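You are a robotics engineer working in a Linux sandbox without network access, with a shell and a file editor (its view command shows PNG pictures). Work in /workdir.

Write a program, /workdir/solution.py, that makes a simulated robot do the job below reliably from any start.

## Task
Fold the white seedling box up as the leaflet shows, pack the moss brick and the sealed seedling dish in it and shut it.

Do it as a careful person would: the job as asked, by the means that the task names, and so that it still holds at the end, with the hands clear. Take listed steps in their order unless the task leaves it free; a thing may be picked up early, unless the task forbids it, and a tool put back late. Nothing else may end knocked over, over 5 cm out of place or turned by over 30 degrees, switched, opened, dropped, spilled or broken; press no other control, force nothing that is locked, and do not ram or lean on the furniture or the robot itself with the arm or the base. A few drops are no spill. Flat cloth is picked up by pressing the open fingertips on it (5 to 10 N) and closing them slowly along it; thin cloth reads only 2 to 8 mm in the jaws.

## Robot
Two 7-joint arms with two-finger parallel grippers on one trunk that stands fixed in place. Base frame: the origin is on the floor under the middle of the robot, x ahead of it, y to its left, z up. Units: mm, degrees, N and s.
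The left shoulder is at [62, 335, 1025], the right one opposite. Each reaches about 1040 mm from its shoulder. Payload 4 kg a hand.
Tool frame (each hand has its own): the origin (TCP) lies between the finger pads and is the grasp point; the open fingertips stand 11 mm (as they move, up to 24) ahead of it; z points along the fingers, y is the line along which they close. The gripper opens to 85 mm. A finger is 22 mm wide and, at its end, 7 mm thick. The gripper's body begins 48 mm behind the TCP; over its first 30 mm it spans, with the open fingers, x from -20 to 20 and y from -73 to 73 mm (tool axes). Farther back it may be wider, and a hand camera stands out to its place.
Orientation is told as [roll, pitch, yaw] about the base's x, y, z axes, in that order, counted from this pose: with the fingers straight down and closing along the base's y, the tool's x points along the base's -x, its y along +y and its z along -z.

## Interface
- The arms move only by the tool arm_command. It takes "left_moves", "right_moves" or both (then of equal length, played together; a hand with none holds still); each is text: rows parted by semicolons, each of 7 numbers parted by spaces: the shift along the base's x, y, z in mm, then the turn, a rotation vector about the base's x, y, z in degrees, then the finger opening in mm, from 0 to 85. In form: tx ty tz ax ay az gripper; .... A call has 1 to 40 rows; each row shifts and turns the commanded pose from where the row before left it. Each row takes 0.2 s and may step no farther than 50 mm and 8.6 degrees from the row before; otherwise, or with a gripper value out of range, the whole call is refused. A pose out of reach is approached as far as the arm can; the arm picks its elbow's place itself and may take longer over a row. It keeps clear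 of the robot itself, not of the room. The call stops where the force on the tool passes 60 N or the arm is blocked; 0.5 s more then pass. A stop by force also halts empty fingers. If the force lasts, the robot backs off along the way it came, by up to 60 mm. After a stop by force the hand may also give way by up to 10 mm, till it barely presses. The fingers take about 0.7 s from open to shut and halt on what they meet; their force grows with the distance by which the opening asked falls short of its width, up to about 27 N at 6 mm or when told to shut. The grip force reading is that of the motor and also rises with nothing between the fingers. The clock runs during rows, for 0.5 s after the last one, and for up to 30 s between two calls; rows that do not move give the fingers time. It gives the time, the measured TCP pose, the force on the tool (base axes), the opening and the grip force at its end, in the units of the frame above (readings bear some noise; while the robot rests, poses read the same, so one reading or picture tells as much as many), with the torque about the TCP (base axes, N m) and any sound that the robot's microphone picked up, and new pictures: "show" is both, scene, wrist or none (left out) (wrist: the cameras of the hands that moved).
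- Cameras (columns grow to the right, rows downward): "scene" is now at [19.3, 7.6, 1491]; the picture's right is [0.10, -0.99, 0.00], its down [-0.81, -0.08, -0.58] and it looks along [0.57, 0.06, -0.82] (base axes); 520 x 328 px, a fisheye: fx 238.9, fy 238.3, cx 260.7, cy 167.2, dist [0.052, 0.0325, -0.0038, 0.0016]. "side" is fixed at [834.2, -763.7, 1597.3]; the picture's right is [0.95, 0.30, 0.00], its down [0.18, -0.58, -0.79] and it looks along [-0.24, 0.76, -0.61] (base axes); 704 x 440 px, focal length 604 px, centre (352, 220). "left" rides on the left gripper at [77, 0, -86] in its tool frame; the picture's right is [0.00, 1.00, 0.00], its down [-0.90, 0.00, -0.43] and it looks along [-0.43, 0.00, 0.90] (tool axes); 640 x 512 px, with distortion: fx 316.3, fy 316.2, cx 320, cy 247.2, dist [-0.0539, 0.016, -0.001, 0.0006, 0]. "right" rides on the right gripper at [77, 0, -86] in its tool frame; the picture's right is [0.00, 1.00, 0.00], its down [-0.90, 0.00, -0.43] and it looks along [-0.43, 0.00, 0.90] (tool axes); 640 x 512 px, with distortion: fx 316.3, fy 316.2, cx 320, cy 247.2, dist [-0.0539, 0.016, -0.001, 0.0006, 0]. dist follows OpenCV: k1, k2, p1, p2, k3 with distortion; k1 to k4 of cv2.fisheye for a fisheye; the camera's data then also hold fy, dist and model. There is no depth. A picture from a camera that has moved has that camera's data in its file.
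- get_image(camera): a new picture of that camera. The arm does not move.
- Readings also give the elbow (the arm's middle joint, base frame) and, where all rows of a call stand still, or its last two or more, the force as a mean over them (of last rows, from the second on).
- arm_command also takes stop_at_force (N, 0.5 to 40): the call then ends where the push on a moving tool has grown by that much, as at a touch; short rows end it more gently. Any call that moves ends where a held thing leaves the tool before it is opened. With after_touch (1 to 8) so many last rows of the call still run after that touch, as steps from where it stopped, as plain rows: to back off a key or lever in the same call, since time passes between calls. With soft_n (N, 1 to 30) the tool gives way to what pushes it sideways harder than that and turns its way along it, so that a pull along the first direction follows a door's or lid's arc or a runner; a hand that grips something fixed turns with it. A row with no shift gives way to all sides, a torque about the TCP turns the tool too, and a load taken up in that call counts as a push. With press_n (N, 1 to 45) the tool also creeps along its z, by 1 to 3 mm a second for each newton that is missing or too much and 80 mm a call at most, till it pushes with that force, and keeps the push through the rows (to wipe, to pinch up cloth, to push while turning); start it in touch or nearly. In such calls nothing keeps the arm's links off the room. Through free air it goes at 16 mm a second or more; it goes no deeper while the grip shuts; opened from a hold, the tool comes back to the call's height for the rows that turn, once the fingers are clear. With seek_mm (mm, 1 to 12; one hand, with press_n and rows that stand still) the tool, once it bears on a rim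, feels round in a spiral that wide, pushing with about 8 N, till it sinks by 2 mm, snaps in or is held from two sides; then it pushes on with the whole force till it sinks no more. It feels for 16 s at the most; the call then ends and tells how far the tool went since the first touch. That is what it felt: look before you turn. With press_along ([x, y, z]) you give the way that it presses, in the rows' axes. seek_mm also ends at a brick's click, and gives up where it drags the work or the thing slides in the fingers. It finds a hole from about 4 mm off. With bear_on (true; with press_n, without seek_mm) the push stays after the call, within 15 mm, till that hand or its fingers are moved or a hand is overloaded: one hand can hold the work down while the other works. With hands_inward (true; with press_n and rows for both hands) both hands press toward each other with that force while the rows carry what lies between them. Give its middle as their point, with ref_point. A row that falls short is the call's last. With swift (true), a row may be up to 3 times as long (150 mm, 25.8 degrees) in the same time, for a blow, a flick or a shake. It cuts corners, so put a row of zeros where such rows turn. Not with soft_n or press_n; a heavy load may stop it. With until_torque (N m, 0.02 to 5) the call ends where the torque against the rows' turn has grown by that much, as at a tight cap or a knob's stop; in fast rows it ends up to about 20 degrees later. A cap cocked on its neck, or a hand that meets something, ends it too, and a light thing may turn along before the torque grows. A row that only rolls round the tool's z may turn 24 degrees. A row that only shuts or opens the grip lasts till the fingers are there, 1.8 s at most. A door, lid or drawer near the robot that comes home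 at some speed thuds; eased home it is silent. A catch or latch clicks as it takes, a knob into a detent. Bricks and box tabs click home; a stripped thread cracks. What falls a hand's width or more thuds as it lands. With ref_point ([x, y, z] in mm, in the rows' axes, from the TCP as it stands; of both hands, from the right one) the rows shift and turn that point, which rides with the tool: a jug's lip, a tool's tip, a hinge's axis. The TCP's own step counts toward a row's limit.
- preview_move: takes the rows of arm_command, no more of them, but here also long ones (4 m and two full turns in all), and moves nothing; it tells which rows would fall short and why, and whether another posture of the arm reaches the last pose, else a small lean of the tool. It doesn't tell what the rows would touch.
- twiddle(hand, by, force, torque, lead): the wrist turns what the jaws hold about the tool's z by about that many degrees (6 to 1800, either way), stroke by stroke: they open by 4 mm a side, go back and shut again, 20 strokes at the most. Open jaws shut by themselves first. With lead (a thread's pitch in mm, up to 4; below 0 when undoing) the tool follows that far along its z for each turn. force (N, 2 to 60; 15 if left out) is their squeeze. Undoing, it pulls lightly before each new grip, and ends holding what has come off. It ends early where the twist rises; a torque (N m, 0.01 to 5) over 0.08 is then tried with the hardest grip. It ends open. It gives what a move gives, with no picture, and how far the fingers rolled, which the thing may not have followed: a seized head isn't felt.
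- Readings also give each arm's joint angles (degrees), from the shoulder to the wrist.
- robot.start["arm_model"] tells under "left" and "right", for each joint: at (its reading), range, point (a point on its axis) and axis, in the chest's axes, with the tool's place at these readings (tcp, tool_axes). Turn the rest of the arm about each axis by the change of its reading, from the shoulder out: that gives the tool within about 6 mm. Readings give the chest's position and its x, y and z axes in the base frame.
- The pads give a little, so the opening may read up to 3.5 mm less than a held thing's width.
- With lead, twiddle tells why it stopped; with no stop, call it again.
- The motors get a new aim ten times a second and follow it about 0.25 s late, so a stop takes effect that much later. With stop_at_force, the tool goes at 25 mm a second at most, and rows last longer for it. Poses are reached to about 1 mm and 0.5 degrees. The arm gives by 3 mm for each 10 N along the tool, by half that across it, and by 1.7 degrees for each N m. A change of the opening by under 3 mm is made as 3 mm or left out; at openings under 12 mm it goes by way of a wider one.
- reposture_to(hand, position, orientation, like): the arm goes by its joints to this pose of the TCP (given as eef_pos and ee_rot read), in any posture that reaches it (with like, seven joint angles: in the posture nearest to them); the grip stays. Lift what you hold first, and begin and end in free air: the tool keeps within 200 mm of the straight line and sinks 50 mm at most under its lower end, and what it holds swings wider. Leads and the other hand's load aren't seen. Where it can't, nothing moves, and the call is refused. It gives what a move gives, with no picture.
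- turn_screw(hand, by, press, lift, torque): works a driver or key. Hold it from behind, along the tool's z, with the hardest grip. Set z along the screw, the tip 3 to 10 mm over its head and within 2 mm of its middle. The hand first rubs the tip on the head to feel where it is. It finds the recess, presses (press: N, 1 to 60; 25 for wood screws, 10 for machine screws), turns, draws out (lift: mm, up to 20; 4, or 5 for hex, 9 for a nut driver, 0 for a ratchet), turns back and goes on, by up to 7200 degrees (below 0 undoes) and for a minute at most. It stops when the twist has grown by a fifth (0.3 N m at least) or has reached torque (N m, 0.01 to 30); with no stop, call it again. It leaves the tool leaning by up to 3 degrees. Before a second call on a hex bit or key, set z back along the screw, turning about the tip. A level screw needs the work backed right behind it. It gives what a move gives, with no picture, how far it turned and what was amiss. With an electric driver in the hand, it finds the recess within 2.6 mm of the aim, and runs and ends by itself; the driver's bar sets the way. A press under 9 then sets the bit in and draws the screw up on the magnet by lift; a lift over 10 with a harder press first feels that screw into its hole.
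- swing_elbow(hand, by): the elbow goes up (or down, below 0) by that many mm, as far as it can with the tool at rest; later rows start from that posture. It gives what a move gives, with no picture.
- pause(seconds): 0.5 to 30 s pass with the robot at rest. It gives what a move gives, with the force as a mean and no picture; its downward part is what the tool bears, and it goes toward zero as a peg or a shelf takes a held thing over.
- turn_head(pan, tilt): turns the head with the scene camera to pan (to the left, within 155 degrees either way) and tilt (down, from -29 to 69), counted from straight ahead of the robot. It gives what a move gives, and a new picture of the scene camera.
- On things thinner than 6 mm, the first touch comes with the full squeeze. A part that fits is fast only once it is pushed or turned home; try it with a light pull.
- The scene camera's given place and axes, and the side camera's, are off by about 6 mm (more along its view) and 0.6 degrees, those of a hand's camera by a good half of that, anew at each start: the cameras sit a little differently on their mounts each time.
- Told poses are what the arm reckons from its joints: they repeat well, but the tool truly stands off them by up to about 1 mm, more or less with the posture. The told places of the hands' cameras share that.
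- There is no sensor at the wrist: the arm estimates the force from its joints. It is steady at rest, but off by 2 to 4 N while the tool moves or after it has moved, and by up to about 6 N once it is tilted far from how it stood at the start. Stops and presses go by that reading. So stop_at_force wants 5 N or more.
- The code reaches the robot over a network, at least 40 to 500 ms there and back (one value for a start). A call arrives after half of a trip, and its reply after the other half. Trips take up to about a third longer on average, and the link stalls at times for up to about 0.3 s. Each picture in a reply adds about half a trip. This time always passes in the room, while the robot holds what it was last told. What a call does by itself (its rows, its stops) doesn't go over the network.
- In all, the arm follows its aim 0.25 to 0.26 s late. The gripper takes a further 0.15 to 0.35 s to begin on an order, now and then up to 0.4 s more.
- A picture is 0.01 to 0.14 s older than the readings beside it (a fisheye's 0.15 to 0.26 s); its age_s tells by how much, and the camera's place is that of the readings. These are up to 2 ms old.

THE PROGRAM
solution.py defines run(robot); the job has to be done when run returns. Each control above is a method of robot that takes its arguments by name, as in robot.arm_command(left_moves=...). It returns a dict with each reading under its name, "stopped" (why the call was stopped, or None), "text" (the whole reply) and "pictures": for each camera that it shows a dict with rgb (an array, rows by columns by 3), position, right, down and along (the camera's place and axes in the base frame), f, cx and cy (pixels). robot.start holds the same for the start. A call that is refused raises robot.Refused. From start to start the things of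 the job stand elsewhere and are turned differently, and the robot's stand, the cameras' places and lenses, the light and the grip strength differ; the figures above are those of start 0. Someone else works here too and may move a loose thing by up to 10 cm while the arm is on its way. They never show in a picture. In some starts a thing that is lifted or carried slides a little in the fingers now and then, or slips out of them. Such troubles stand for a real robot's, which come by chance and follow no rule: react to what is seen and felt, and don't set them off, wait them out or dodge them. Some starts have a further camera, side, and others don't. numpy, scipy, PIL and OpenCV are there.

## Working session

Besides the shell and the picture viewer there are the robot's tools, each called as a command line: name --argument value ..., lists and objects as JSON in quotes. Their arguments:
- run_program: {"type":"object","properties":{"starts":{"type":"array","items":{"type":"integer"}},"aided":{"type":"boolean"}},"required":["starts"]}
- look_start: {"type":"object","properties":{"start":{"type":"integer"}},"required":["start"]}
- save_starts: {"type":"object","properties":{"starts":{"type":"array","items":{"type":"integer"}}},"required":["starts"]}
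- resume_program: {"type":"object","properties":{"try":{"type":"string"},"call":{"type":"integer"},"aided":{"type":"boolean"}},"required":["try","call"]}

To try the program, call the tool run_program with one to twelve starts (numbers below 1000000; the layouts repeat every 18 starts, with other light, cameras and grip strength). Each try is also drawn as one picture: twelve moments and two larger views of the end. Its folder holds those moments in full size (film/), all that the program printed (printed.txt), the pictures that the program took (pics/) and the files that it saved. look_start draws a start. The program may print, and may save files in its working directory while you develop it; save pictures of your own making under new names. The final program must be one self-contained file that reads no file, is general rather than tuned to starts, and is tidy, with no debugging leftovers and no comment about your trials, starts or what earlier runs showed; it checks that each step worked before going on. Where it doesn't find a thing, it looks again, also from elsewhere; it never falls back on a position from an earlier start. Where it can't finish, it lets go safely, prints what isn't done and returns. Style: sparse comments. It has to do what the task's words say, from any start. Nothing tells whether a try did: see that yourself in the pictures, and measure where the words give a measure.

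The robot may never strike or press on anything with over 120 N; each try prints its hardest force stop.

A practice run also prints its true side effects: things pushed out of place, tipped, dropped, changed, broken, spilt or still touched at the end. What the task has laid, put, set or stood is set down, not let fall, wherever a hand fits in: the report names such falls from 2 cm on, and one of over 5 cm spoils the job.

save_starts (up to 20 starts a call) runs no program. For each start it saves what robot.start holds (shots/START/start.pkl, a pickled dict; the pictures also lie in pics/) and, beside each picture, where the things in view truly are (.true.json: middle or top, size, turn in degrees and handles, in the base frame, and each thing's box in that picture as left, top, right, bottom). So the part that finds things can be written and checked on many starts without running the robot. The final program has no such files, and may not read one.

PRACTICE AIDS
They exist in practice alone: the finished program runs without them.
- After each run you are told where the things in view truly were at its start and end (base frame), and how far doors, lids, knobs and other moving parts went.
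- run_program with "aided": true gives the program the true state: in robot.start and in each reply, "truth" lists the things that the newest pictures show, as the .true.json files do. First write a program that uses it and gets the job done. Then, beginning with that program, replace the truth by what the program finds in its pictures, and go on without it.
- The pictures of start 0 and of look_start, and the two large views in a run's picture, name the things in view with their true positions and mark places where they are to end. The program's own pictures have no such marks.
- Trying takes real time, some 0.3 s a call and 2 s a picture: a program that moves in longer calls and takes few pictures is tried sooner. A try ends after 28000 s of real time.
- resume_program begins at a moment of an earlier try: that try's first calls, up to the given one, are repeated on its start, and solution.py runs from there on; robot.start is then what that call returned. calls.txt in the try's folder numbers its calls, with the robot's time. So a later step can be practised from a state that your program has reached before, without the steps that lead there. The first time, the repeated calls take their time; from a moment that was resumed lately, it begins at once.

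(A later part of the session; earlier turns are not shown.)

```bash
cd /workdir; cat src/d_vision.py src/d_xeyes.py
```

```text
# ---------------------------------------------------------------- pictures

CELL = 4
MAP_X, MAP_Y = np.meshgrid(np.arange(100, 1040, CELL), np.arange(-760, 760, CELL), indexing='ij')
MAP = np.dstack([MAP_X, MAP_Y, np.full(MAP_X.shape, TABLE)])


def blur(image, sigma):
    return cv2.GaussianBlur(image, (0, 0), sigma)


def sample(image, pixels):
    flat = np.float32(pixels).reshape(-1, 2)
    grid = np.pad(flat, ((0, -len(flat) % 1000 or 1000), (0, 0))).reshape(-1, 1000, 2)
    values = cv2.remap(image, grid, None, cv2.INTER_LINEAR, borderMode=cv2.BORDER_REPLICATE)
    return values.reshape(-1, *image.shape[2:])[:len(flat)].reshape(*pixels.shape[:-1], *image.shape[2:])


def steps(white, sigma):
    """The direction and relative height of the steps up in an image."""
    smooth = np.log(blur(white, sigma))
    return np.dstack(np.gradient(smooth)[::-1]) * np.float32(2.5 * sigma)


class View:
    """A picture and its camera. `spheres` (x, y, z, radius) stand for the arms, which hide what is behind them."""

    def __init__(self, name, picture, spheres, mount=np.zeros(6)):
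        self.name, self.picture = name, picture
        self.rgb = picture['rgb'].astype(np.float32)
        red, green, blue = np.moveaxis(self.rgb + 20, 2, 0)
        self.white = np.sqrt(green) * (blue / red) ** 3  # the tint tells card from wood even in shade
        self.remount(mount)
        self.spheres = spheres[np.linalg.norm(spheres[:, :3] - self.eye, axis=1) > spheres[:, 3] + 5]
        self.slopes = {}

    def remount(self, mount, sway=0):
        """Correct the told camera by a shift and a turn in its own axes."""
        told = np.array([self.picture[key] for key in ('right', 'down', 'along')])
        self.mount, self.eye, self.axes = mount, self.picture['position'] + (mount[:3] + sway) @ told, turned(mount[3:]) @ told

    def pixels(self, points):
        c, k = self.picture, self.picture['dist']
        x, y, z = np.moveaxis((points - self.eye) @ self.axes.T, -1, 0)
        if c['model'] == 'fisheye':
            r = np.hypot(x, y) + 1e-9
            t = np.arctan2(r, z)
            scale = t * np.polyval([*k[3::-1], 1], t * t) / r
            a, b = x * scale, y * scale
        else:
            x, y = x / np.maximum(z, 1), y / np.maximum(z, 1)
            r2 = np.minimum(x * x + y * y, 4)
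            scale = np.polyval([k[4], k[1], k[0], 1], r2) + 2 * k[2] * y + 2 * k[3] * x
            a, b = x * scale + k[3] * r2, y * scale + k[2] * r2
        return np.stack([c['cx'] + c['f'] * a, c['cy'] + c['fy'] * b], -1)

    def inside(self, pixels):
        return np.all((pixels > 5) & (pixels < np.array(self.white.shape[::-1]) - 6), -1)

    def shows(self, points):
        ray, centres = points - self.eye, self.spheres[:, :3] - self.eye
        length = np.linalg.norm(ray, axis=-1, keepdims=True)
        along = (ray / length) @ centres.T
        foot = np.clip(along, 0, length)
        gap = (centres ** 2).sum(1) - 2 * foot * along + foot ** 2
        return self.inside(self.pixels(points)) & np.all(gap > self.spheres[:, 3] ** 2, -1)

    def scale(self, point):
        """Pixels to a millimetre at this point."""
        return self.picture['f'] / np.linalg.norm(point - self.eye, axis=-1)

    def support(self, pixels, outward, sigma):
        """From 0 to 1: how clearly the picture turns less white there in this direction."""
        sigma = max(1, round(sigma))
        if sigma not in self.slopes:
            self.slopes[sigma] = steps(self.white, sigma)
        slope = sample(self.slopes[sigma], pixels)
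        across = -(slope * outward).sum(-1)
        along = np.abs(slope[..., 0] * outward[..., 1] - slope[..., 1] * outward[..., 0])
        return np.tanh(np.maximum(across - along, 0) / 0.25) * self.inside(pixels)

    def edge_near(self, pixels, outward, reach):
        """The nearest step from white to darker along each direction, and whether there is one."""
        offsets = np.arange(-reach - 2, reach + 2.1, 0.5)
        along = outward[:, None, None, ::-1] * [1, -1] * np.array([-2, -1, 0, 1, 2])[:, None]
        line = sample(self.white, (pixels[:, None] + offsets[:, None] * outward[:, None])[:, :, None] + along).mean(2)
        drop = -ndimage.gaussian_filter1d(line, 1.6, order=1, mode='nearest') * 6 / line.max(1, keepdims=True)
        peak = (drop >= np.roll(drop, 1, 1)) & (drop >= np.roll(drop, -1, 1)) & (np.abs(offsets) <= reach)
        merit = np.where(peak, np.minimum(drop, 0.3) * (1 - 0.5 * np.abs(offsets) / reach), 0)
        rows, best = np.arange(len(pixels)), merit.argmax(1).clip(1, len(offsets) - 2)
        before, top, after = (drop[rows, best + d] for d in (-1, 0, 1))
        shift = offsets[best] + 0.25 * (before - after) / np.minimum(before - 2 * top + after, -1e-6)
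        return pixels + shift[:, None] * outward, merit[rows, best] > 0.045


# ---------------------------------------------------------------- fitting the box

Edges = namedtuple('Edges', 'panel local points pixels outward')


def card_along(frames, eye, points):
    """For each point and panel, where the ray to the point meets the panel: 1 is at the point."""
    R, t = frames
    start, way = np.einsum('kji,kj->ki', R, eye - t), np.einsum('kji,nj->nki', R, points - eye)
    share = -start[:, 2] / np.where(way[..., 2] == 0, 1e-9, way[..., 2])
    hit = start + share[..., None] * way
    hit[..., 2] = 1
    return np.where((np.einsum('nki,kei->nke', hit, HALF_PLANES) < 0.7).all(2) & (share > 0), share, np.inf)


def edges_in(view, box, names=NAMES):
    """The edge points of these panels at which the picture should turn from white to darker."""
    R, t = frames = box.frames()
    chosen = np.isin(EDGE_PANEL, [NAMES.index(name) for name in names])
    k, local, normal, across = (column[chosen] for column in (EDGE_PANEL, EDGE_POINT, EDGE_NORMAL, EDGE_ACROSS))
    face = np.sign(((view.eye - t) * R[:, :, 2]).sum(1))
    fold = across >= 0
    local = local + CARD / 2 * (face[k, None] * Z + 0.7 * fold[:, None] * normal)
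    points, out = np.einsum('nij,nj->ni', R[k], local) + t[k], np.einsum('nij,nj->ni', R[k], normal)
    sight, scale = unit(view.eye - points), view.scale(points)
    tangent = np.cross(out, R[k, :, 2])
    beyond = np.cross(tangent, sight)
    beyond = unit(beyond * np.sign((beyond * out).sum(1, keepdims=True) + 1e-9))

    own = np.arange(len(NAMES)) == k[:, None]
    hidden = (~own & (card_along(frames, view.eye, points) < 1 - 3 * scale[:, None] / view.picture['f'])).any(1)
    alone = np.isinf(card_along(frames, view.eye, points + 3 * beyond)).all(1)
    cut_shows = ~fold & (CARD * (sight * out).sum(1) * scale > 0.9)
    convex = (face[k] < 0) & ((R[k, :, 2] * R[across, :, 2]).sum(1) < 0.6)
    shaded = (face[across] < 0) & (R[k, 2, 2] < R[across, 2, 2] - 0.6)
    usable = np.where(fold, convex & (alone | shaded), alone | cut_shows | (across == -2))
    usable &= ~hidden & view.shows(points) & (np.linalg.norm(np.cross(tangent, sight), axis=1) > 0.4)

    pixels = view.pixels(points)
    run = unit(view.pixels(points + tangent) - pixels + 1e-9)
    outward = run[:, ::-1] * [1, -1]
    outward *= np.sign(((view.pixels(points + beyond) - pixels) * outward).sum(1, keepdims=True))
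    return Edges(*(column[usable] for column in (k, local, points, pixels, outward)))


def middle(box):
    return np.r_[box.place[:2], TABLE] + spin(box.place[2]) @ (150 * Y if box.tipped else 0 * Y)


def search_place(views, box, reach=14):
    """The place nearby at which the box's edges are best seen."""
    line, centre = np.linspace(-reach, reach, 15 if reach < 20 else 27), middle(box)
    shifts, turns = np.stack(np.meshgrid(line, line, [0]), -1).reshape(-1, 3), line / 2
    merit = -2 * ((shifts ** 2).sum(1) + 4 * turns[:, None] ** 2) / reach ** 2
    for view in views:
        edges = edges_in(view, box)
        points, outward = edges.points[::2], edges.outward[::2]
        for row, turn in zip(merit, turns):
            moved = (points - centre) @ spin(turn).T + centre + shifts[:, None]
            row += view.support(view.pixels(moved), outward, 0.7 * (line[1] - line[0]) * view.scale(centre)).sum(1)
    i, j = np.unravel_index(merit.argmax(), merit.shape)
    origin = centre + shifts[j] + spin(turns[i]) @ (np.r_[box.place[:2], TABLE] - centre)
    box = box.but([*origin[:2], box.place[2] + turns[i]])
    return search_place(views, box) if reach > 14 else box


def seen_merit(views, box, names=NAMES):
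    merit = 0
    for view in views:
        edges = edges_in(view, box, names)
        merit += (view.support(edges.pixels, edges.outward, 1.4 * view.scale(middle(box))) - 0.35).sum()
    return merit


def surprise(change):
    return np.minimum(np.abs(change) / 5, 8)


def search_angle(views, box, name, low, high):
    """The angle of one fold at which the box is best seen. The present one is favoured."""
    names = family(name)
    if name == 'back' and box.tipped:
        names = [other for other in NAMES if other not in names]
    angles = np.arange(max(low, -55 * ('ear' in name)), high + 1, 1.5 if name in ('back', 'lid') else 3)
    boxes, doubts = [box.but(angle={name: angle}) for angle in angles], surprise(angles - box.angle[name])
    merit = np.array([seen_merit(views, box, names) for box in boxes]) - doubts
    peaks = np.argsort(np.where(merit == ndimage.maximum_filter1d(merit, 3), -merit, np.inf))[:4]
    return boxes[max(peaks, key=lambda k: seen_merit(views, boxes[k]) - doubts[k])]


def least_squares(residuals, x):
    """A few robust Gauss-Newton steps. `residuals` gives the misses of measurements and of priors."""
    for _ in range(4):
        misses, priors = residuals(x)
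        now = np.r_[misses, priors]
        J = np.array([(np.concatenate(residuals(x + 0.01 * d)) - now) / 0.01 for d in np.eye(len(x))]).T
        weight = np.r_[1 / (1 + misses ** 2), np.ones(len(priors))]
        x = x - np.linalg.solve(J.T @ (J * weight[:, None]), J.T @ (weight * now))
    return x


def refine(views, box, mounts=None, reaches=(4, 2.5)):
    """Fit the place and the folds to the edges found nearby; with `mounts`, the cameras' mounts instead of the folds.

    Each view may also sway a little, as the arm stands off its told pose.
    """
    hinges, sways = [] if mounts else box.loose_folds(), np.zeros(3 * len(views))
    x = first = np.r_[box.place, [box.angle[name] for name in hinges], sways]
    slack = np.r_[10, 10, 5, [0.3 if box.angle[name] < 6 else 2 for name in hinges], sways + SWAY]
    if mounts:
        x = np.r_[box.place, np.ravel(list(mounts.values())), sways]
        first = np.r_[box.place, np.zeros(len(x) - 3)]
        slack = np.r_[slack[:3], np.ravel([MOUNT_SLACK[name] for name in mounts]), sways + 0.15]

    def unpack(x):
        if mounts:
            mounts.update(zip(mounts, x[3:-len(sways)].reshape(-1, 6)))
        for view, sway in zip(views, x[-len(sways):].reshape(-1, 3)):
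            view.remount(mounts[view.name] if mounts else view.mount, sway)
        return box.but(x[:3], zip(hinges, x[3:]))

    def residuals(x):
        R, t = unpack(x).frames()
        misses = [((view.pixels(np.einsum('nij,nj->ni', R[e.panel], e.local) + t[e.panel]) - seen) * e.outward).sum(1)[found]
                  / max(1, 0.8 * view.scale(middle(box))) for view, e, seen, found in matches]
        return np.concatenate(misses), (x - first) / slack

    for reach in reaches:
        matches, now = [], unpack(x)
        for view in views:
            edges = edges_in(view, now)
            matches.append((view, edges, *view.edge_near(edges.pixels, edges.outward, max(2, reach * view.scale(middle(box))))))
        x = least_squares(residuals, x)
    return unpack(x)


SWAY = 0.3
MOUNT_SLACK = {'scene': [2, 2, 3, 0.2, 0.2, 0.2], **dict.fromkeys(SIDE, [1, 1, 1.5, 0.1, 0.1, 0.1])}


def evidence(views, box):
    """For each panel, how many of its edge points should show, and how many do."""
    due, seen = np.zeros((2, len(NAMES)))
    for view in views:
        edges = edges_in(view, box)
        found = view.edge_near(edges.pixels, edges.outward, max(1.5, 1.5 * view.scale(middle(box))))[1]
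        due += np.bincount(edges.panel, minlength=len(NAMES))
        seen += np.bincount(edges.panel[found], minlength=len(NAMES))
    return due, seen


def confirmed(views, box, share=0.55):
    due, seen = evidence(views, box)
    return seen.sum() > share * due.sum() + 10


def search_map(view, box):
    """The place anywhere on the table at which the box's outline is best seen, and how well."""
    slope = steps(sample(view.white, view.pixels(MAP)), 1.3)[..., ::-1] * np.float32(view.shows(MAP))[..., None]
    size = np.linalg.norm(slope, axis=2, keepdims=True) + 1e-6
    slope *= np.tanh(size / 0.2) / size
    unhidden, best, half = copy.copy(view), (-np.inf,), 80
    unhidden.spheres = view.spheres[:0]
    for yaw in range(-180, 180, 3):
        edges = edges_in(unhidden, box.but([*box.place[:2], yaw]))
        ray = edges.points - view.eye
        feet = view.eye + ray * (TABLE - view.eye[2]) / ray[:, 2:]
        outward = unit(np.stack([((view.pixels(feet + d) - edges.pixels) * edges.outward).sum(1) for d in (X, Y)], 1))
        cells = np.round((feet[:, :2] - box.place[:2]) / CELL).astype(int).clip(-half, half) + half
        kernel = np.zeros((2 * half + 1, 2 * half + 1, 2), np.float32)
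        np.add.at(kernel, tuple(cells.T), -outward / len(feet))
        merit = sum(cv2.filter2D(slope[..., k], -1, kernel[..., k], borderType=cv2.BORDER_CONSTANT) for k in (0, 1))
        i = np.unravel_index(merit.argmax(), merit.shape)
        best = max(best, (merit[i], MAP_X[i], MAP_Y[i], yaw))
    return box.but(best[1:]), best[0]


# ---------------------------------------------------------------- keeping track

CALIBRATION_TOUR = (-70, 420), (20, 320), (110, 320)  # the camera's azimuth and distance
SHORT_TOUR = (-20, 340), (110, 340)


def shifted_by(before, after):
    """The farthest that a corner of the tray has gone."""
    return np.linalg.norm(middle(after) - middle(before)) + 1.9 * abs(wrap(after.place[2] - before.place[2]))


class Eyes:
    """Knows where the box and the items are."""

    def __init__(self, arms):
        self.arms, self.robot = arms, arms.robot
        self.mounts = {name: np.zeros(6) for name in MOUNT_SLACK}
        self.box, self.outcomes, self.bench = Box((500, 0, -90)), [], None
        self.spots, self.packed = {}, set()

    def view(self, name):
        picture = self.robot.get_image(camera=name)['pictures'][name]
        return View(name, picture, self.arms.spheres(), self.mounts[name])

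    def head_views(self):
        """With the hands out of the way: ahead, then to either side."""
        self.arms.park(*SIDE)
        for pan in (0, -40, 40):
            picture = self.robot.turn_head(pan=pan, tilt=55)['pictures']['scene']
            yield View('scene', picture, self.arms.spheres(), self.mounts['scene'])

    def spot_box(self, boxes):
        for view in self.head_views():
            box, merit = max((search_map(view, box) for box in boxes), key=lambda found: found[1])
            if merit > 0.4:
                return view, box
        raise Trouble('the box is not to be seen')

    def tour(self, target, stops):
        views = []
        for h in SIDE:
            for azimuth, distance in stops:
                self.arms.travel({h: self.arms.viewpoint(h, target, SIDE[h] * azimuth, distance)}, 200)
                views.append(self.view(h))
            self.arms.park(h)
        return views

    def survey(self):
        """Find the flat blank, calibrate the cameras on it, and map the table."""
        head, box = self.spot_box([self.box])
        views = [head, *self.tour(middle(box) + spin(box.place[2]) @ (40 * Y), CALIBRATION_TOUR)]
        mounts = dict(self.mounts)
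        box = refine(views, search_place(views[1:], box, 24), mounts, (14, 14, 8, 4, 2))
        if not all(confirmed([view], box, 0.7) for view in views):
            raise Trouble('the box has been moved')
        self.box, self.mounts, self.spots = box, mounts, {}
        for item, seen_in in ((BRICK, views[:1]), (DISH, views)):
            self.spots[item] = search_item(seen_in, item, np.array([550, -100]), 600, 4, avoid=self.spots.values())[0]
        self.bench = Bench(views, box, self.spots)

    def fit(self, views, boxes, reach=14, upset=False):
        """Take the one of these boxes that the views bear out best. The first is the likeliest.

        After an upset any fold that has been made may have changed.
        """
        angles = {name: [box.angle[name] for box in boxes] for name in HINGES}
        fits = []
        for expected in boxes:
            box = refine(views, search_place(views, expected, reach))
            folds = [name for name in box.loose_folds() if np.ptp(angles[name]) > 0 or upset and abs(box.angle[name]) > 10]
            for name in folds:
                box = search_angle(views, box, name, min(angles[name]) - (45 if upset else 12), max(angles[name]) + 12)
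            if folds:
                box = refine(views, box.but(angle=LOCKED if box.locked() else ()))
            doubt = sum(surprise(box.angle[name] - expected.angle[name]) for name in folds) + 4 * bool(fits)
            fits.append((seen_merit(views, box) - doubt, confirmed(views, box), box))
        _, seen, box = max(fits, key=lambda found: found[0])
        if not seen:
            raise Trouble('the box is not as expected')
        self.box = box

    def look(self, hands, reach=14):
        self.fit([self.view(h) for h in hands], [self.box], reach)

    def expect(self, *outcomes, tipped=None):
        """Name the angles that the next step should leave, and those that it may leave if it fails."""
        self.outcomes = [{'angle': angles, 'tipped': tipped} for angles in outcomes]

    def judge(self, hands=SIDE):
        """See which of the expected outcomes has come about, if any."""
        self.fit([self.view(h) for h in hands], [self.box.but(**outcome) for outcome in [*self.outcomes, {}]])
        self.outcomes = []

    def relocate(self):
        """Look at the box afresh: where it last was, or else where the head sees it."""
        boxes = [self.box.but(**outcome) for outcome in [{}, *self.outcomes]]
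        boxes += [box.but(tipped=not box.tipped) for box in boxes if box.angle['back'] > 15 and box.angle['lid'] < 20]
        try:
            self.fit(self.tour(middle(self.box), SHORT_TOUR), boxes, 30, True)
        except Trouble:
            _, found = self.spot_box(boxes)
            self.fit(self.tour(middle(found), SHORT_TOUR), [box.but(found.place) for box in boxes], 40, True)
        self.outcomes = []

    def loose(self):
        return {item: spot for item, spot in self.spots.items() if item not in self.packed}

    def search(self, views, item, reach, cell):
        spot, others = self.spots[item], [spot for other, spot in self.spots.items() if other is not item]
        floor = CARD * (self.box.outside_tray(spot[:2]) < 0)
        spot, _ = search_item(views, item, spot, reach, cell, floor=floor, avoid=others)
        spot, contrast = search_item(views, item, spot, 2 * cell, 1.5, spot[2] + np.arange(-8, 9, 2), floor)
        return centre_dish(views[0], spot, floor) if item is DISH and len(views) == 1 else spot, contrast

    def find(self, item, h):
        """Measure an item from the hand above it. If it is gone, look for it from several places."""
        spot, contrast = self.search([self.view(h)], item, 24, 3)
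        if contrast > 0.18:
            self.spots[item] = spot
            return spot
        views = [next(self.head_views()), *self.tour(np.r_[self.spots[item][:2], TABLE], SHORT_TOUR)]
        for reach in (170, 600):
            spot, contrast = self.search(views, item, reach, 4)
            if contrast > 0.1:
                self.spots[item] = spot
                break
        raise Trouble('the %s was not where it had been' % item.name)
```

```bash
cd /workdir; cat src/e_plan.py src/f_zpack.py src/g_job.py
```

```text
# ---------------------------------------------------------------- where on the table to work

# For each step, the farthest poses of hands a and b: u, v, z, azimuth, lean toward u, lean toward v.
REACH = {
    'sides': [((135, 0, 60, 0, 0, 0), (-35, 0, 7, 180, -22, 0)), ((60, 0, 30, 0, 20, 0), (-35, 0, 90, 180, -22, 0)),
              ((140, -92, 18, 0, 10, 0), (-40, 0, 7, 180, -25, 0)), ((60, 90, 10, 0, 10, 0), (-40, 0, 7, 180, -25, 0))],
    'front': [((0, -150, 0, 90, 0, 0), (0, 5, 90, 90, 0, 30)), ((0, -175, 15, 90, 0, -20), (0, 5, 7, 90, 0, 30)),
              ((0, -60, 60, 90, 0, -20), (0, 5, 7, 90, 0, 30))],
    'roll': [((25, -160, 30, 0, 8, -18), (-20, 25, 90, 90, 0, 26)), ((25, -35, 40, 0, 8, 15), (-20, 25, 7, 90, 0, 26)),
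             ((38, -61, 27, 0, 20, 0), (-55, -60, 44, 90, -20, 0))],
    'back': [((0, -80, 30, 90, 0, -20), (0, 103, 90, 90, 0, 36)), ((0, 96, 133, 90, 0, -20), (0, 103, 7, 90, 0, 36))],
    'wings': [((125, 180, 60, 0, 0, 0), (-35, 180, 90, 180, -25, 0)), ((60, 180, 10, 0, 10, 0), (-35, 180, 7, 180, -25, 0))],
    'flap': [((32, 155, 7, 0, 30, 0), (-18, 275, 60, 90, 0, 0)), ((32, 155, 90, 0, 30, 0), (-18, 230, 20, 90, 0, 12))],
    'shut': [((86, -40, 26, 270, 0, -25), (-45, 220, 130, 90, 0, 6)), ((86, -35, 26, 270, 0, -25), (-45, -20, 120, 90, 0, 6)),
             ((44, -35, 55, 0, 6, -15), (0, 67, 32, 90, 0, 12))],
}
# Steps that are done on both sides, and how far the holding hand may be turned in them.
SWINGS = {'sides': (0, -30, 30, -60, 60), 'wings': (0, -30, 30, -60)}
THINGS_HEIGHT = 110

# The steps of a stage; then, on the +u side, points that need the table, that like it, that need room,
# and points from which the items should be a hand's width away.
Stage = namedtuple('Stage', 'steps props rests sweep aloof', defaults=[()])
BLANK = Stage(('sides',), [(35, 0)], [(135, 0)], [(150, 0)])
TRAY = Stage(('sides', 'front', 'roll'), [(65, -60), (65, 60), (20, -110)], [(135, 0), (0, -155), (60, -110)],
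             [(150, 0), (156, 92), (156, -92), (0, -185)])
LID_FOLDS = Stage(('back', 'wings', 'flap'), [(46, 0), (50, 75), (50, 190)], [(122, 180), (0, 268)],
                  [(142, 180), (18, 325), (0, -95)])
CLOSING = Stage(('shut',), [(75, -50), (65, 55)], [(86, -66), (86, 66)], [(118, -45), (50, 100), (85, 150), (60, 210)],
                [(65, -40), (65, 40), (90, 120), (90, 190), (30, 200)])


def laid_out(places, points):
    """The table positions of points given in the frames of these places."""
    (c, s), (u, v) = cs(places[:, 2:]), np.array(points, float).T
    return np.stack([places[:, :1] + c * u - s * v, places[:, 1:2] + s * u + c * v], -1)


def mirrored(points):
    return [(s * u, v) for u, v in points for s in (-1, 1)]


def way_between(start, goal, count=25):
    """Places on the way, turning about the middle of the blank."""
    first, last = laid_out(np.array([start, goal]), [(0, 54)])[:, 0]
    return np.array([[*laid_out(place[None], [(0, -54)])[0, 0], place[2]]
                     for place in np.linspace([*first, start[2]], [*last, goal[2]], count)])


def carried(pose, places):
    """A pose in the box's frame, at each of these places."""
    turns = Rotation.from_rotvec(np.outer(places[:, 2], Z), degrees=True).as_matrix()
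    return turns @ pose.p + places * [1, 1, 0], turns @ pose.R


def handles(box):
    """Poses, in the box's frame, that pinch a raised side."""
    R, t = box.but((0, 0, 0)).frames()
    for side, s in SIDE.items():
        k, angle = NAMES.index(side + ' side'), box.angle[side + ' side']
        if angle > 45:
            tip = R[k] @ (s * (HALF_U + 26), -10, 0) + t[k] - TABLE * Z
            yield from (Frame((0, 0, 0))(*tip, tool(azimuth, s * (90 - angle) / 2)) for azimuth in (90, 270))


class Planner:
    def __init__(self, arms, eyes):
        self.arms, self.eyes = arms, eyes

    def strain(self, h, p, R):
        """The arm's strain, and how near its camera comes to the other things."""
        camera = p + R @ CAMERA
        room = np.maximum(self.eyes.bench.clearance(camera[:, :2]), camera[:, 2] - TABLE - THINGS_HEIGHT)
        return self.arms.linkage[h].strain(p, R) + excess(-room, -35, 40)

    def effort(self, step, places, side, a, swing=0):
        """How hard this step is for the two arms at each place, with hand `a` on this side."""
        w, worst = Frame((0, 0, 0), side), 0
        for pair in REACH[step]:
            strain, limbs = (swing / 200) ** 2, []
            for h, spec, turn in zip((a, OTHER[a]), pair, (0, swing)):
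                p, R = carried(w(*spec[:3], spin(turn) @ tool(*spec[3:])), places)
                wrist, elbow, _, _ = self.arms.linkage[h].posture(p, R)
                strain = strain + self.strain(h, p, R)
                limbs.append(np.concatenate([np.linspace((p + 2 * wrist) / 3, wrist, 2), np.linspace(wrist, elbow, 5)[1:4]]))
            gap = np.linalg.norm(limbs[0][:, None] - limbs[1], axis=-1).min((0, 1))
            worst = np.maximum(worst, strain + excess(-gap, -150, 35))
        return worst

    def role(self, step):
        """The hand that had better be `a` in this step."""
        return min(SIDE, key=lambda a: self.effort(step, self.eyes.box.place[None], a, a)[0])

    def hands_for(self, step, side):
        """The hand that works on this side, the one that holds, and how far that one is turned."""
        options = [(a, swing) for a in SIDE for swing in SWINGS[step]]
        a, swing = min(options, key=lambda option: self.effort(step, self.eyes.box.place[None], side, *option)[0])
        return a, OTHER[a], spin(swing)

    def outline(self):
        """Points along the low edges of the box, in its own frame."""
        points = self.eyes.box.but((0, 0, 0)).points()
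        return points[points[:, 2] < TABLE + 30, :2]

    def crowding(self, places, points):
        xy = laid_out(places, points)
        gap = np.minimum(self.eyes.bench.clearance(xy), item_gap(xy, self.eyes.loose()) + 4)
        return excess(-gap.min(1), -24, 16) + excess(-gap, -5, 3).sum(1)

    def overhang(self, places, points, margin, scale):
        return excess(-self.eyes.bench.inset(laid_out(places, points)).min(1), -margin, scale)

    def cost(self, stage, places):
        cost = self.overhang(places, mirrored(stage.props), 22, 18)
        cost += np.minimum(self.overhang(places, mirrored(stage.rests), 15, 50), 0.5)
        held = cost < max(6, cost.min() + 1)
        cost[~held] += 1000
        cost[held] += self.crowding(places[held], np.vstack([mirrored(stage.sweep), self.outline()]))
        if stage.aloof:
            cost[held] += excess(-item_gap(laid_out(places[held], mirrored(stage.aloof)), self.eyes.loose()).min(1), -75, 30)
        for step in stage.steps:
            efforts = np.min([[self.effort(step, places[held], a, a, swing) for a in SIDE] for swing in SWINGS.get(step, [0])], 0)
            cost[held] += efforts.max(0) if step in SWINGS else efforts.min(0)
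        return cost

    def side_cost(self, places, side):
        """How hard it is to fold up this side of the flat blank."""
        facing = places + [0, 0, 180 * (side == 'left')]
        return (np.min([self.effort('sides', places, side, a, swing) for a in SIDE for swing in SWINGS['sides']], 0)
                + self.overhang(places, mirrored(BLANK.props), 30, 18) + self.crowding(facing, BLANK.sweep)
                + np.minimum(self.overhang(facing, BLANK.rests, 15, 50), 0.5))

    def nudge(self):
        """The shift that the flat blank needs before a side can be folded, or None."""
        shifts = np.mgrid[-120:121:10, -120:121:10, 0:1].reshape(3, -1).T
        places, length = self.eyes.box.place + shifts, np.linalg.norm(shifts, axis=1)
        cost = np.min([self.side_cost(places, side) for side in SIDE], 0) + self.crowding(places, self.outline())
        best = np.argmin(cost + (length > 0) + length / 200)
        return shifts[best] if length[best] else None

    def stroke(self, way):
        """The strain, hand and pinch with which the box is best drawn along this way."""
        return min(((self.strain(h, *carried(pinch, way)).max(), h, pinch) for pinch in handles(self.eyes.box) for h in SIDE),
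                   key=lambda option: option[0])

    def strokes(self, way):
        """The trouble of going this way, in one stroke or in two, and the first stroke."""
        crowding, half = self.crowding(way, self.outline()), len(way) // 2
        trouble = np.max(np.maximum(crowding - crowding[0], 0) + self.overhang(way, [(0, 50)], 50, 20))
        options = []
        for parts in ([way], [way[:half + 1], way[half:]]):
            strokes = [self.stroke(part) for part in parts]
            options.append((trouble + max(stroke[0] for stroke in strokes) / 2 + 0.15 * len(parts), (*strokes[0][1:], parts[0])))
        return min(options, key=lambda option: option[0])

    def plan(self, stage):
        """The next stroke toward a place that suits this stage; None if the box lies well enough."""
        start = self.eyes.box.place
        grid = np.mgrid[280:620:10, -340:340:10, -140:-30:5].reshape(3, -1).T.astype(float)
        cost = self.cost(stage, grid) + np.hypot(*(grid - start)[:, :2].T) / 600 + np.abs(wrap(grid[:, 2] - start[2])) / 200
        best = (self.cost(stage, start[None])[0] - 0.2, None)
        for k in np.argsort(cost)[:400:8]:
            turn = wrap(grid[k, 2] - start[2])
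            for goal in [np.r_[grid[k, :2], start[2] + t] for t in (turn, turn - 360 * np.sign(turn)) if abs(t) < 250]:
                if cost[k] < best[0]:
                    trouble, stroke = self.strokes(way_between(start, goal))
                    best = min(best, (cost[k] + trouble, stroke), key=lambda option: option[0])
        return best[1]


# ---------------------------------------------------------------- packing

LOW, OVER_WALL = 24, 52  # heights at which an item is carried
DETOURS = [], [(170, 0)], [(220, 60)], [(220, 220), (200, 20)], [(90, 330), (220, 250), (200, 20)], [(150, -130)], [(60, -160)]


class Packer:
    def __init__(self, arms, eyes):
        self.arms, self.eyes = arms, eyes

    @staticmethod
    def grasp(item, xy, azimuth, lean, rise=0):
        """The pose with the ends of the pads on the item, whose foot is `rise` over the table."""
        R = spin(azimuth) @ tool(0, lean)
        pads = np.array([xy[0], xy[1], TABLE + rise + 11 + abs(lean) / 12])
        return Pose(pads - (finger_reach(item.width) - 6) * R[:, 2], R, item.width + 22)

    def slot(self, item, outward=0):
        return laid_out(self.eyes.box.place[None], [(item.slot + outward * np.sign(item.slot), 2)])[0, 0]

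    def fits(self, item, spot):
        """Whether the item lies where the lid's wings and flap pass it."""
        rim = np.array([cs(t) for t in range(0, 360, 45)]) * item.width / 2
        if item is BRICK:
            rim = mirrored([(item.length / 2, s * item.width / 2) for s in (-1, 1)])
        box = self.eyes.box
        local = (laid_out(spot[None], rim)[0] - box.place[:2]) @ spin(box.place[2])[:2, :2]
        return np.all(np.abs(local - [0, 2]) < [72, 47])

    def awkward(self, item, h, pose):
        """The arm's strain, and how near the hand comes to the other things, the other item and the card."""
        spheres = hand_spheres(pose)
        xy, radius = spheres[:, :2], spheres[:, 3]
        low = spheres[:, 2] - radius - TABLE
        others = {other: spot for other, spot in self.eyes.spots.items() if other is not item}
        to_things = np.maximum(self.eyes.bench.clearance(xy) - radius, low - THINGS_HEIGHT)
        to_item = np.maximum(item_gap(xy, others) - radius, low - ITEM_HEIGHT)
        to_card = np.linalg.norm(spheres[:, None, :3] - self.eyes.box.points(), axis=2).min(1) - radius
        return (self.arms.linkage[h].strain(pose.p, pose.R) + excess(-to_things.min(), -6, 20)
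                + excess(-min(to_item.min(), to_card.min()), -5, 8))

    def choose(self, item):
        """The hand, its azimuths at the item and in the tray, and its lean."""
        spot, yaw, options = self.eyes.spots[item], self.eyes.box.place[2], []

        def cost(h, xy, azimuth, lean):
            return max(self.awkward(item, h, self.grasp(item, xy, azimuth, lean, rise)) for rise in (0, 45, 90))

        for h in SIDE:
            for lean in (0, 10, -10, 20, -20, 30, -30):
                placing, there = min((cost(h, self.slot(item), azimuth, lean), azimuth) for azimuth in (yaw, yaw + 180))
                for here in spot[2] + np.arange(0, 360, 180 if item is BRICK else 20):
                    total = placing + cost(h, spot, here, lean) + (lean / 30) ** 2 + abs(wrap(there - here)) / 900
                    options.append((total, h, here, there, lean))
        return min(options)[1:]

    def route(self, item, h, here, there, lean):
        """A low way to the slot, round the lid and the other things."""
        box, start, goal = self.eyes.box, self.eyes.spots[item][:2], self.slot(item)
        rolls = [self.arms.linkage[h].posture(*self.grasp(item, xy, azimuth, lean)[:2])[3]
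                 for xy, azimuth in ((start, here), (goal, there))]
        turn = SIDE[h] * (rolls[1] - rolls[0])
        turn += wrap(there - here - turn)
        shares, options = np.linspace(0, 1, 25), []
        for via, s in [(via, s) for via in DETOURS for s in (-1, 1)]:
            corners = np.vstack([start, *[laid_out(box.place[None], [(s * u, v)])[0] for u, v in via], goal])
            lengths = np.r_[0, np.linalg.norm(np.diff(corners, axis=0), axis=1).cumsum()]
            way = np.transpose([np.interp(shares * lengths[-1], lengths, axis) for axis in corners.T])
            rises = np.clip(OVER_WALL + 55 - box.outside_tray(way), LOW, OVER_WALL)
            for turned_by in np.array([shares, np.minimum(3 * shares, 1), np.maximum(2 * shares - 1, 0)]):
                path = [self.grasp(item, xy, here + turn * share, lean, rise) for xy, share, rise in zip(way, turned_by, rises)]
                cost = np.array([self.awkward(item, h, pose) for pose in path])
                cost += excess(-self.eyes.bench.clearance(way), -45, 20) + excess(-self.eyes.bench.inset(way), 0, 40)
                options.append((cost.max() + (cost.mean() + 0.2) * lengths[-1] / 100, path))
        return min(options, key=lambda option: option[0])[1]

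    def take(self, item, h, pose):
        arms, above = self.arms, pose._replace(p=pose.p + 90 * Z)
        arms.free(h, above, pose._replace(p=pose.p + 25 * Z))
        if not arms.move(h, pose, stop_at_force=10):
            arms.grip(h, item.width - 7)
            self.note('grip', h)
            if abs(arms.width(h) - item.width + 1) < 4:
                return
            arms.grip(h, pose.g)
        arms.free(h, above)
        self.eyes.find(item, h)
        raise Trouble('the %s was not between the fingers' % item.name)

    def carry(self, h, path, **options):
        g = self.arms.aim[h].g
        return self.arms.move(h, *[pose._replace(g=g) for pose in path], step=25, carrying=True, **options)

    def set_down(self, h, pose):
        self.carry(h, [pose._replace(p=pose.p - 2 * Z)], stop_at_force=6)
        self.note('down', h)
        self.arms.grip(h, pose.g - 10)
        self.arms.free(h, self.arms.shifted(h, 100 * Z))

    def pack(self, item):
        arms, eyes = self.arms, self.eyes
        h, here, there, lean = self.choose(item)
        print('  ', h, here, there, lean)
        arms.park(OTHER[h])
        arms.travel({h: self.grasp(item, eyes.spots[item], here, lean, 90)}, 170)
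        arms.mind_elbow(h)
        spot = eyes.find(item, h)
        if item is BRICK:
            here += wrap(spot[2] - here, 180)
        origin = self.grasp(item, spot, here, lean, CARD * (eyes.box.outside_tray(spot[:2]) < 0))
        path = self.route(item, h, here, there, lean)
        self.take(item, h, origin)
        box = eyes.box
        try:
            self.carry(h, path)
            eyes.look([h])
        except Trouble:
            if arms.width(h) > item.width - 5:
                nearest = np.argmin([np.linalg.norm(pose.p - arms.aim[h].p) for pose in path])
                self.carry(h, path[nearest::-1])
                self.set_down(h, origin)
            else:
                eyes.spots[item][:2] = arms.tip(h)[:2]
            raise
        if shifted_by(box, eyes.box) < 9:  # with the item in the picture, the earlier look is the better one
            eyes.box = box
        self.put_in(item, h, there + wrap(eyes.box.place[2] - there, 180), lean)

    def put_in(self, item, h, azimuth, lean):
        """Lower the item near the side, clear of the other one, and bring it in from where the wing comes down."""
        eyes = self.eyes
        over, beside, last = (self.grasp(item, self.slot(item, outward), azimuth, lean, rise)
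                              for outward, rise in ((9, OVER_WALL), (9, 7), (0, 7)))
        eyes.spots[item] = np.r_[self.slot(item), azimuth]
        self.carry(h, [over] * 2)
        self.note('over', h)
        self.carry(h, [beside], stop_at_force=8)
        self.carry(h, [last] * 2)
        self.set_down(h, self.grasp(item, self.slot(item), azimuth, lean))
        eyes.look([h])
        spot = eyes.find(item, h)
        eyes.packed = {other for other in eyes.packed if item_gap(spot[:2], {other: eyes.spots[other]}) > item.length / 2 - 6}
        if self.fits(item, spot):
            eyes.packed.add(item)


# ---------------------------------------------------------------- the job

Step = namedtuple('Step', 'what stage action argument')
ATTEMPTS, SETBACKS = 5, 6


class Job:
    def __init__(self, robot):
        self.arms = Arms(robot)
        self.eyes = Eyes(self.arms)
        self.planner, self.packer = Planner(self.arms, self.eyes), Packer(self.arms, self.eyes)
        self.folder = Folder(self.arms, self.eyes, self.planner)

    def remaining(self):
        """The steps that the box and the items, as last seen, still need."""
        box, angle, folder, role = self.eyes.box, self.eyes.box.angle, self.folder, self.planner.role
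        flat = [h for h in SIDE if angle[h + ' side'] < 80 and angle[h + ' front ear'] + angle[h + ' back ear'] < 30]
        for h in sorted(flat, key=lambda h: self.planner.side_cost(box.place[None], h)[0]):
            yield Step('fold up the %s side' % h, TRAY if any(handles(box)) else BLANK, folder.fold_side, h)
        for h in SIDE:
            if any(angle['%s %s ear' % (h, wall)] < 77 and angle[wall] < 18 for wall in ('front', 'back')):
                yield Step('fold in the %s ears' % h, TRAY, folder.fold_ears, h)
        if angle['front'] < 18:
            yield Step('raise the front wall', TRAY, folder.raise_front, role('front'))
        if not box.locked():
            yield Step('lock the front wall', TRAY, folder.roll_front, role('roll'))
        on_lid = [Step('fold in the %s wing' % h, LID_FOLDS, folder.fold_wing, h) for h in SIDE if angle[h + ' wing'] < 82]
        if angle['flap'] < 30:
            on_lid.append(Step('fold in the flap', LID_FOLDS, folder.fold_flap, role('flap')))
        if angle['back'] < 22 or on_lid and not box.tipped:
            yield Step('raise the back wall', LID_FOLDS, folder.raise_back, role('back'))
        yield from on_lid
        if box.tipped:
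            yield Step('set the tray down', None, folder.set_tray_down, role('back'))
        for item in (BRICK, DISH):
            if item not in self.eyes.packed:
                yield Step('pack the ' + item.name, CLOSING, self.packer.pack, item)
        if not box.shut():
            ajar = angle['back'] + angle['lid'] > 140
            yield Step('shut the lid', None if ajar else CLOSING, folder.press_lid if ajar else folder.shut_lid, role('shut'))

    def arrange(self, stage):
        """Move the box to where the arms and the table suit this stage."""
        for _ in range(5):
            if stage is BLANK and (shift := self.planner.nudge()) is not None:
                self.folder.slide(shift)
            elif stage is not BLANK and (stroke := self.planner.plan(stage)):
                self.folder.drag(*stroke)
            else:
                return

    def withdraw(self):
        """Let go, rise straight off the work and park."""
        for h in SIDE:
            self.arms.anchor(h)
            opening = min(85, self.arms.width(h) + 14)
            self.arms.grip(h, opening)
            rises = [self.arms.shifted(h, rise * Z) for rise in (20, max(20, TABLE + 200 - self.arms.aim[h].p[2]))]
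            self.arms.free(h, *map(self.arms.linkage[h].within_reach, rises))
        self.arms.park(*SIDE)

    def work(self, attempts):
        """Do step after step, until all is done or one has been tried too often."""
        arranged = None
        while step := next(self.remaining(), None):
            if step.stage not in (None, arranged):
                arranged = step.stage
                self.arrange(arranged)
                continue
            attempts[step.what] += 1
            if attempts[step.what] > ATTEMPTS:
                return
            self.note(step)
            step.action(step.argument)

    def run(self):
        attempts = Counter()
        for setback in range(SETBACKS):
            try:
                if setback:
                    self.withdraw()
                if self.eyes.bench is None:
                    self.eyes.survey()
                elif setback:
                    self.eyes.relocate()
                self.work(attempts)
                break
            except (Trouble, self.arms.robot.Refused) as trouble:
                print('Setback:', trouble)
        try:
            self.withdraw()
        except (Trouble, self.arms.robot.Refused) as trouble:
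            print('The hands are not clear:', trouble)
        left = [step.what for step in self.remaining()]
        print('Not done: ' + ', '.join(left) if left else 'The box is folded, packed and shut.')
```

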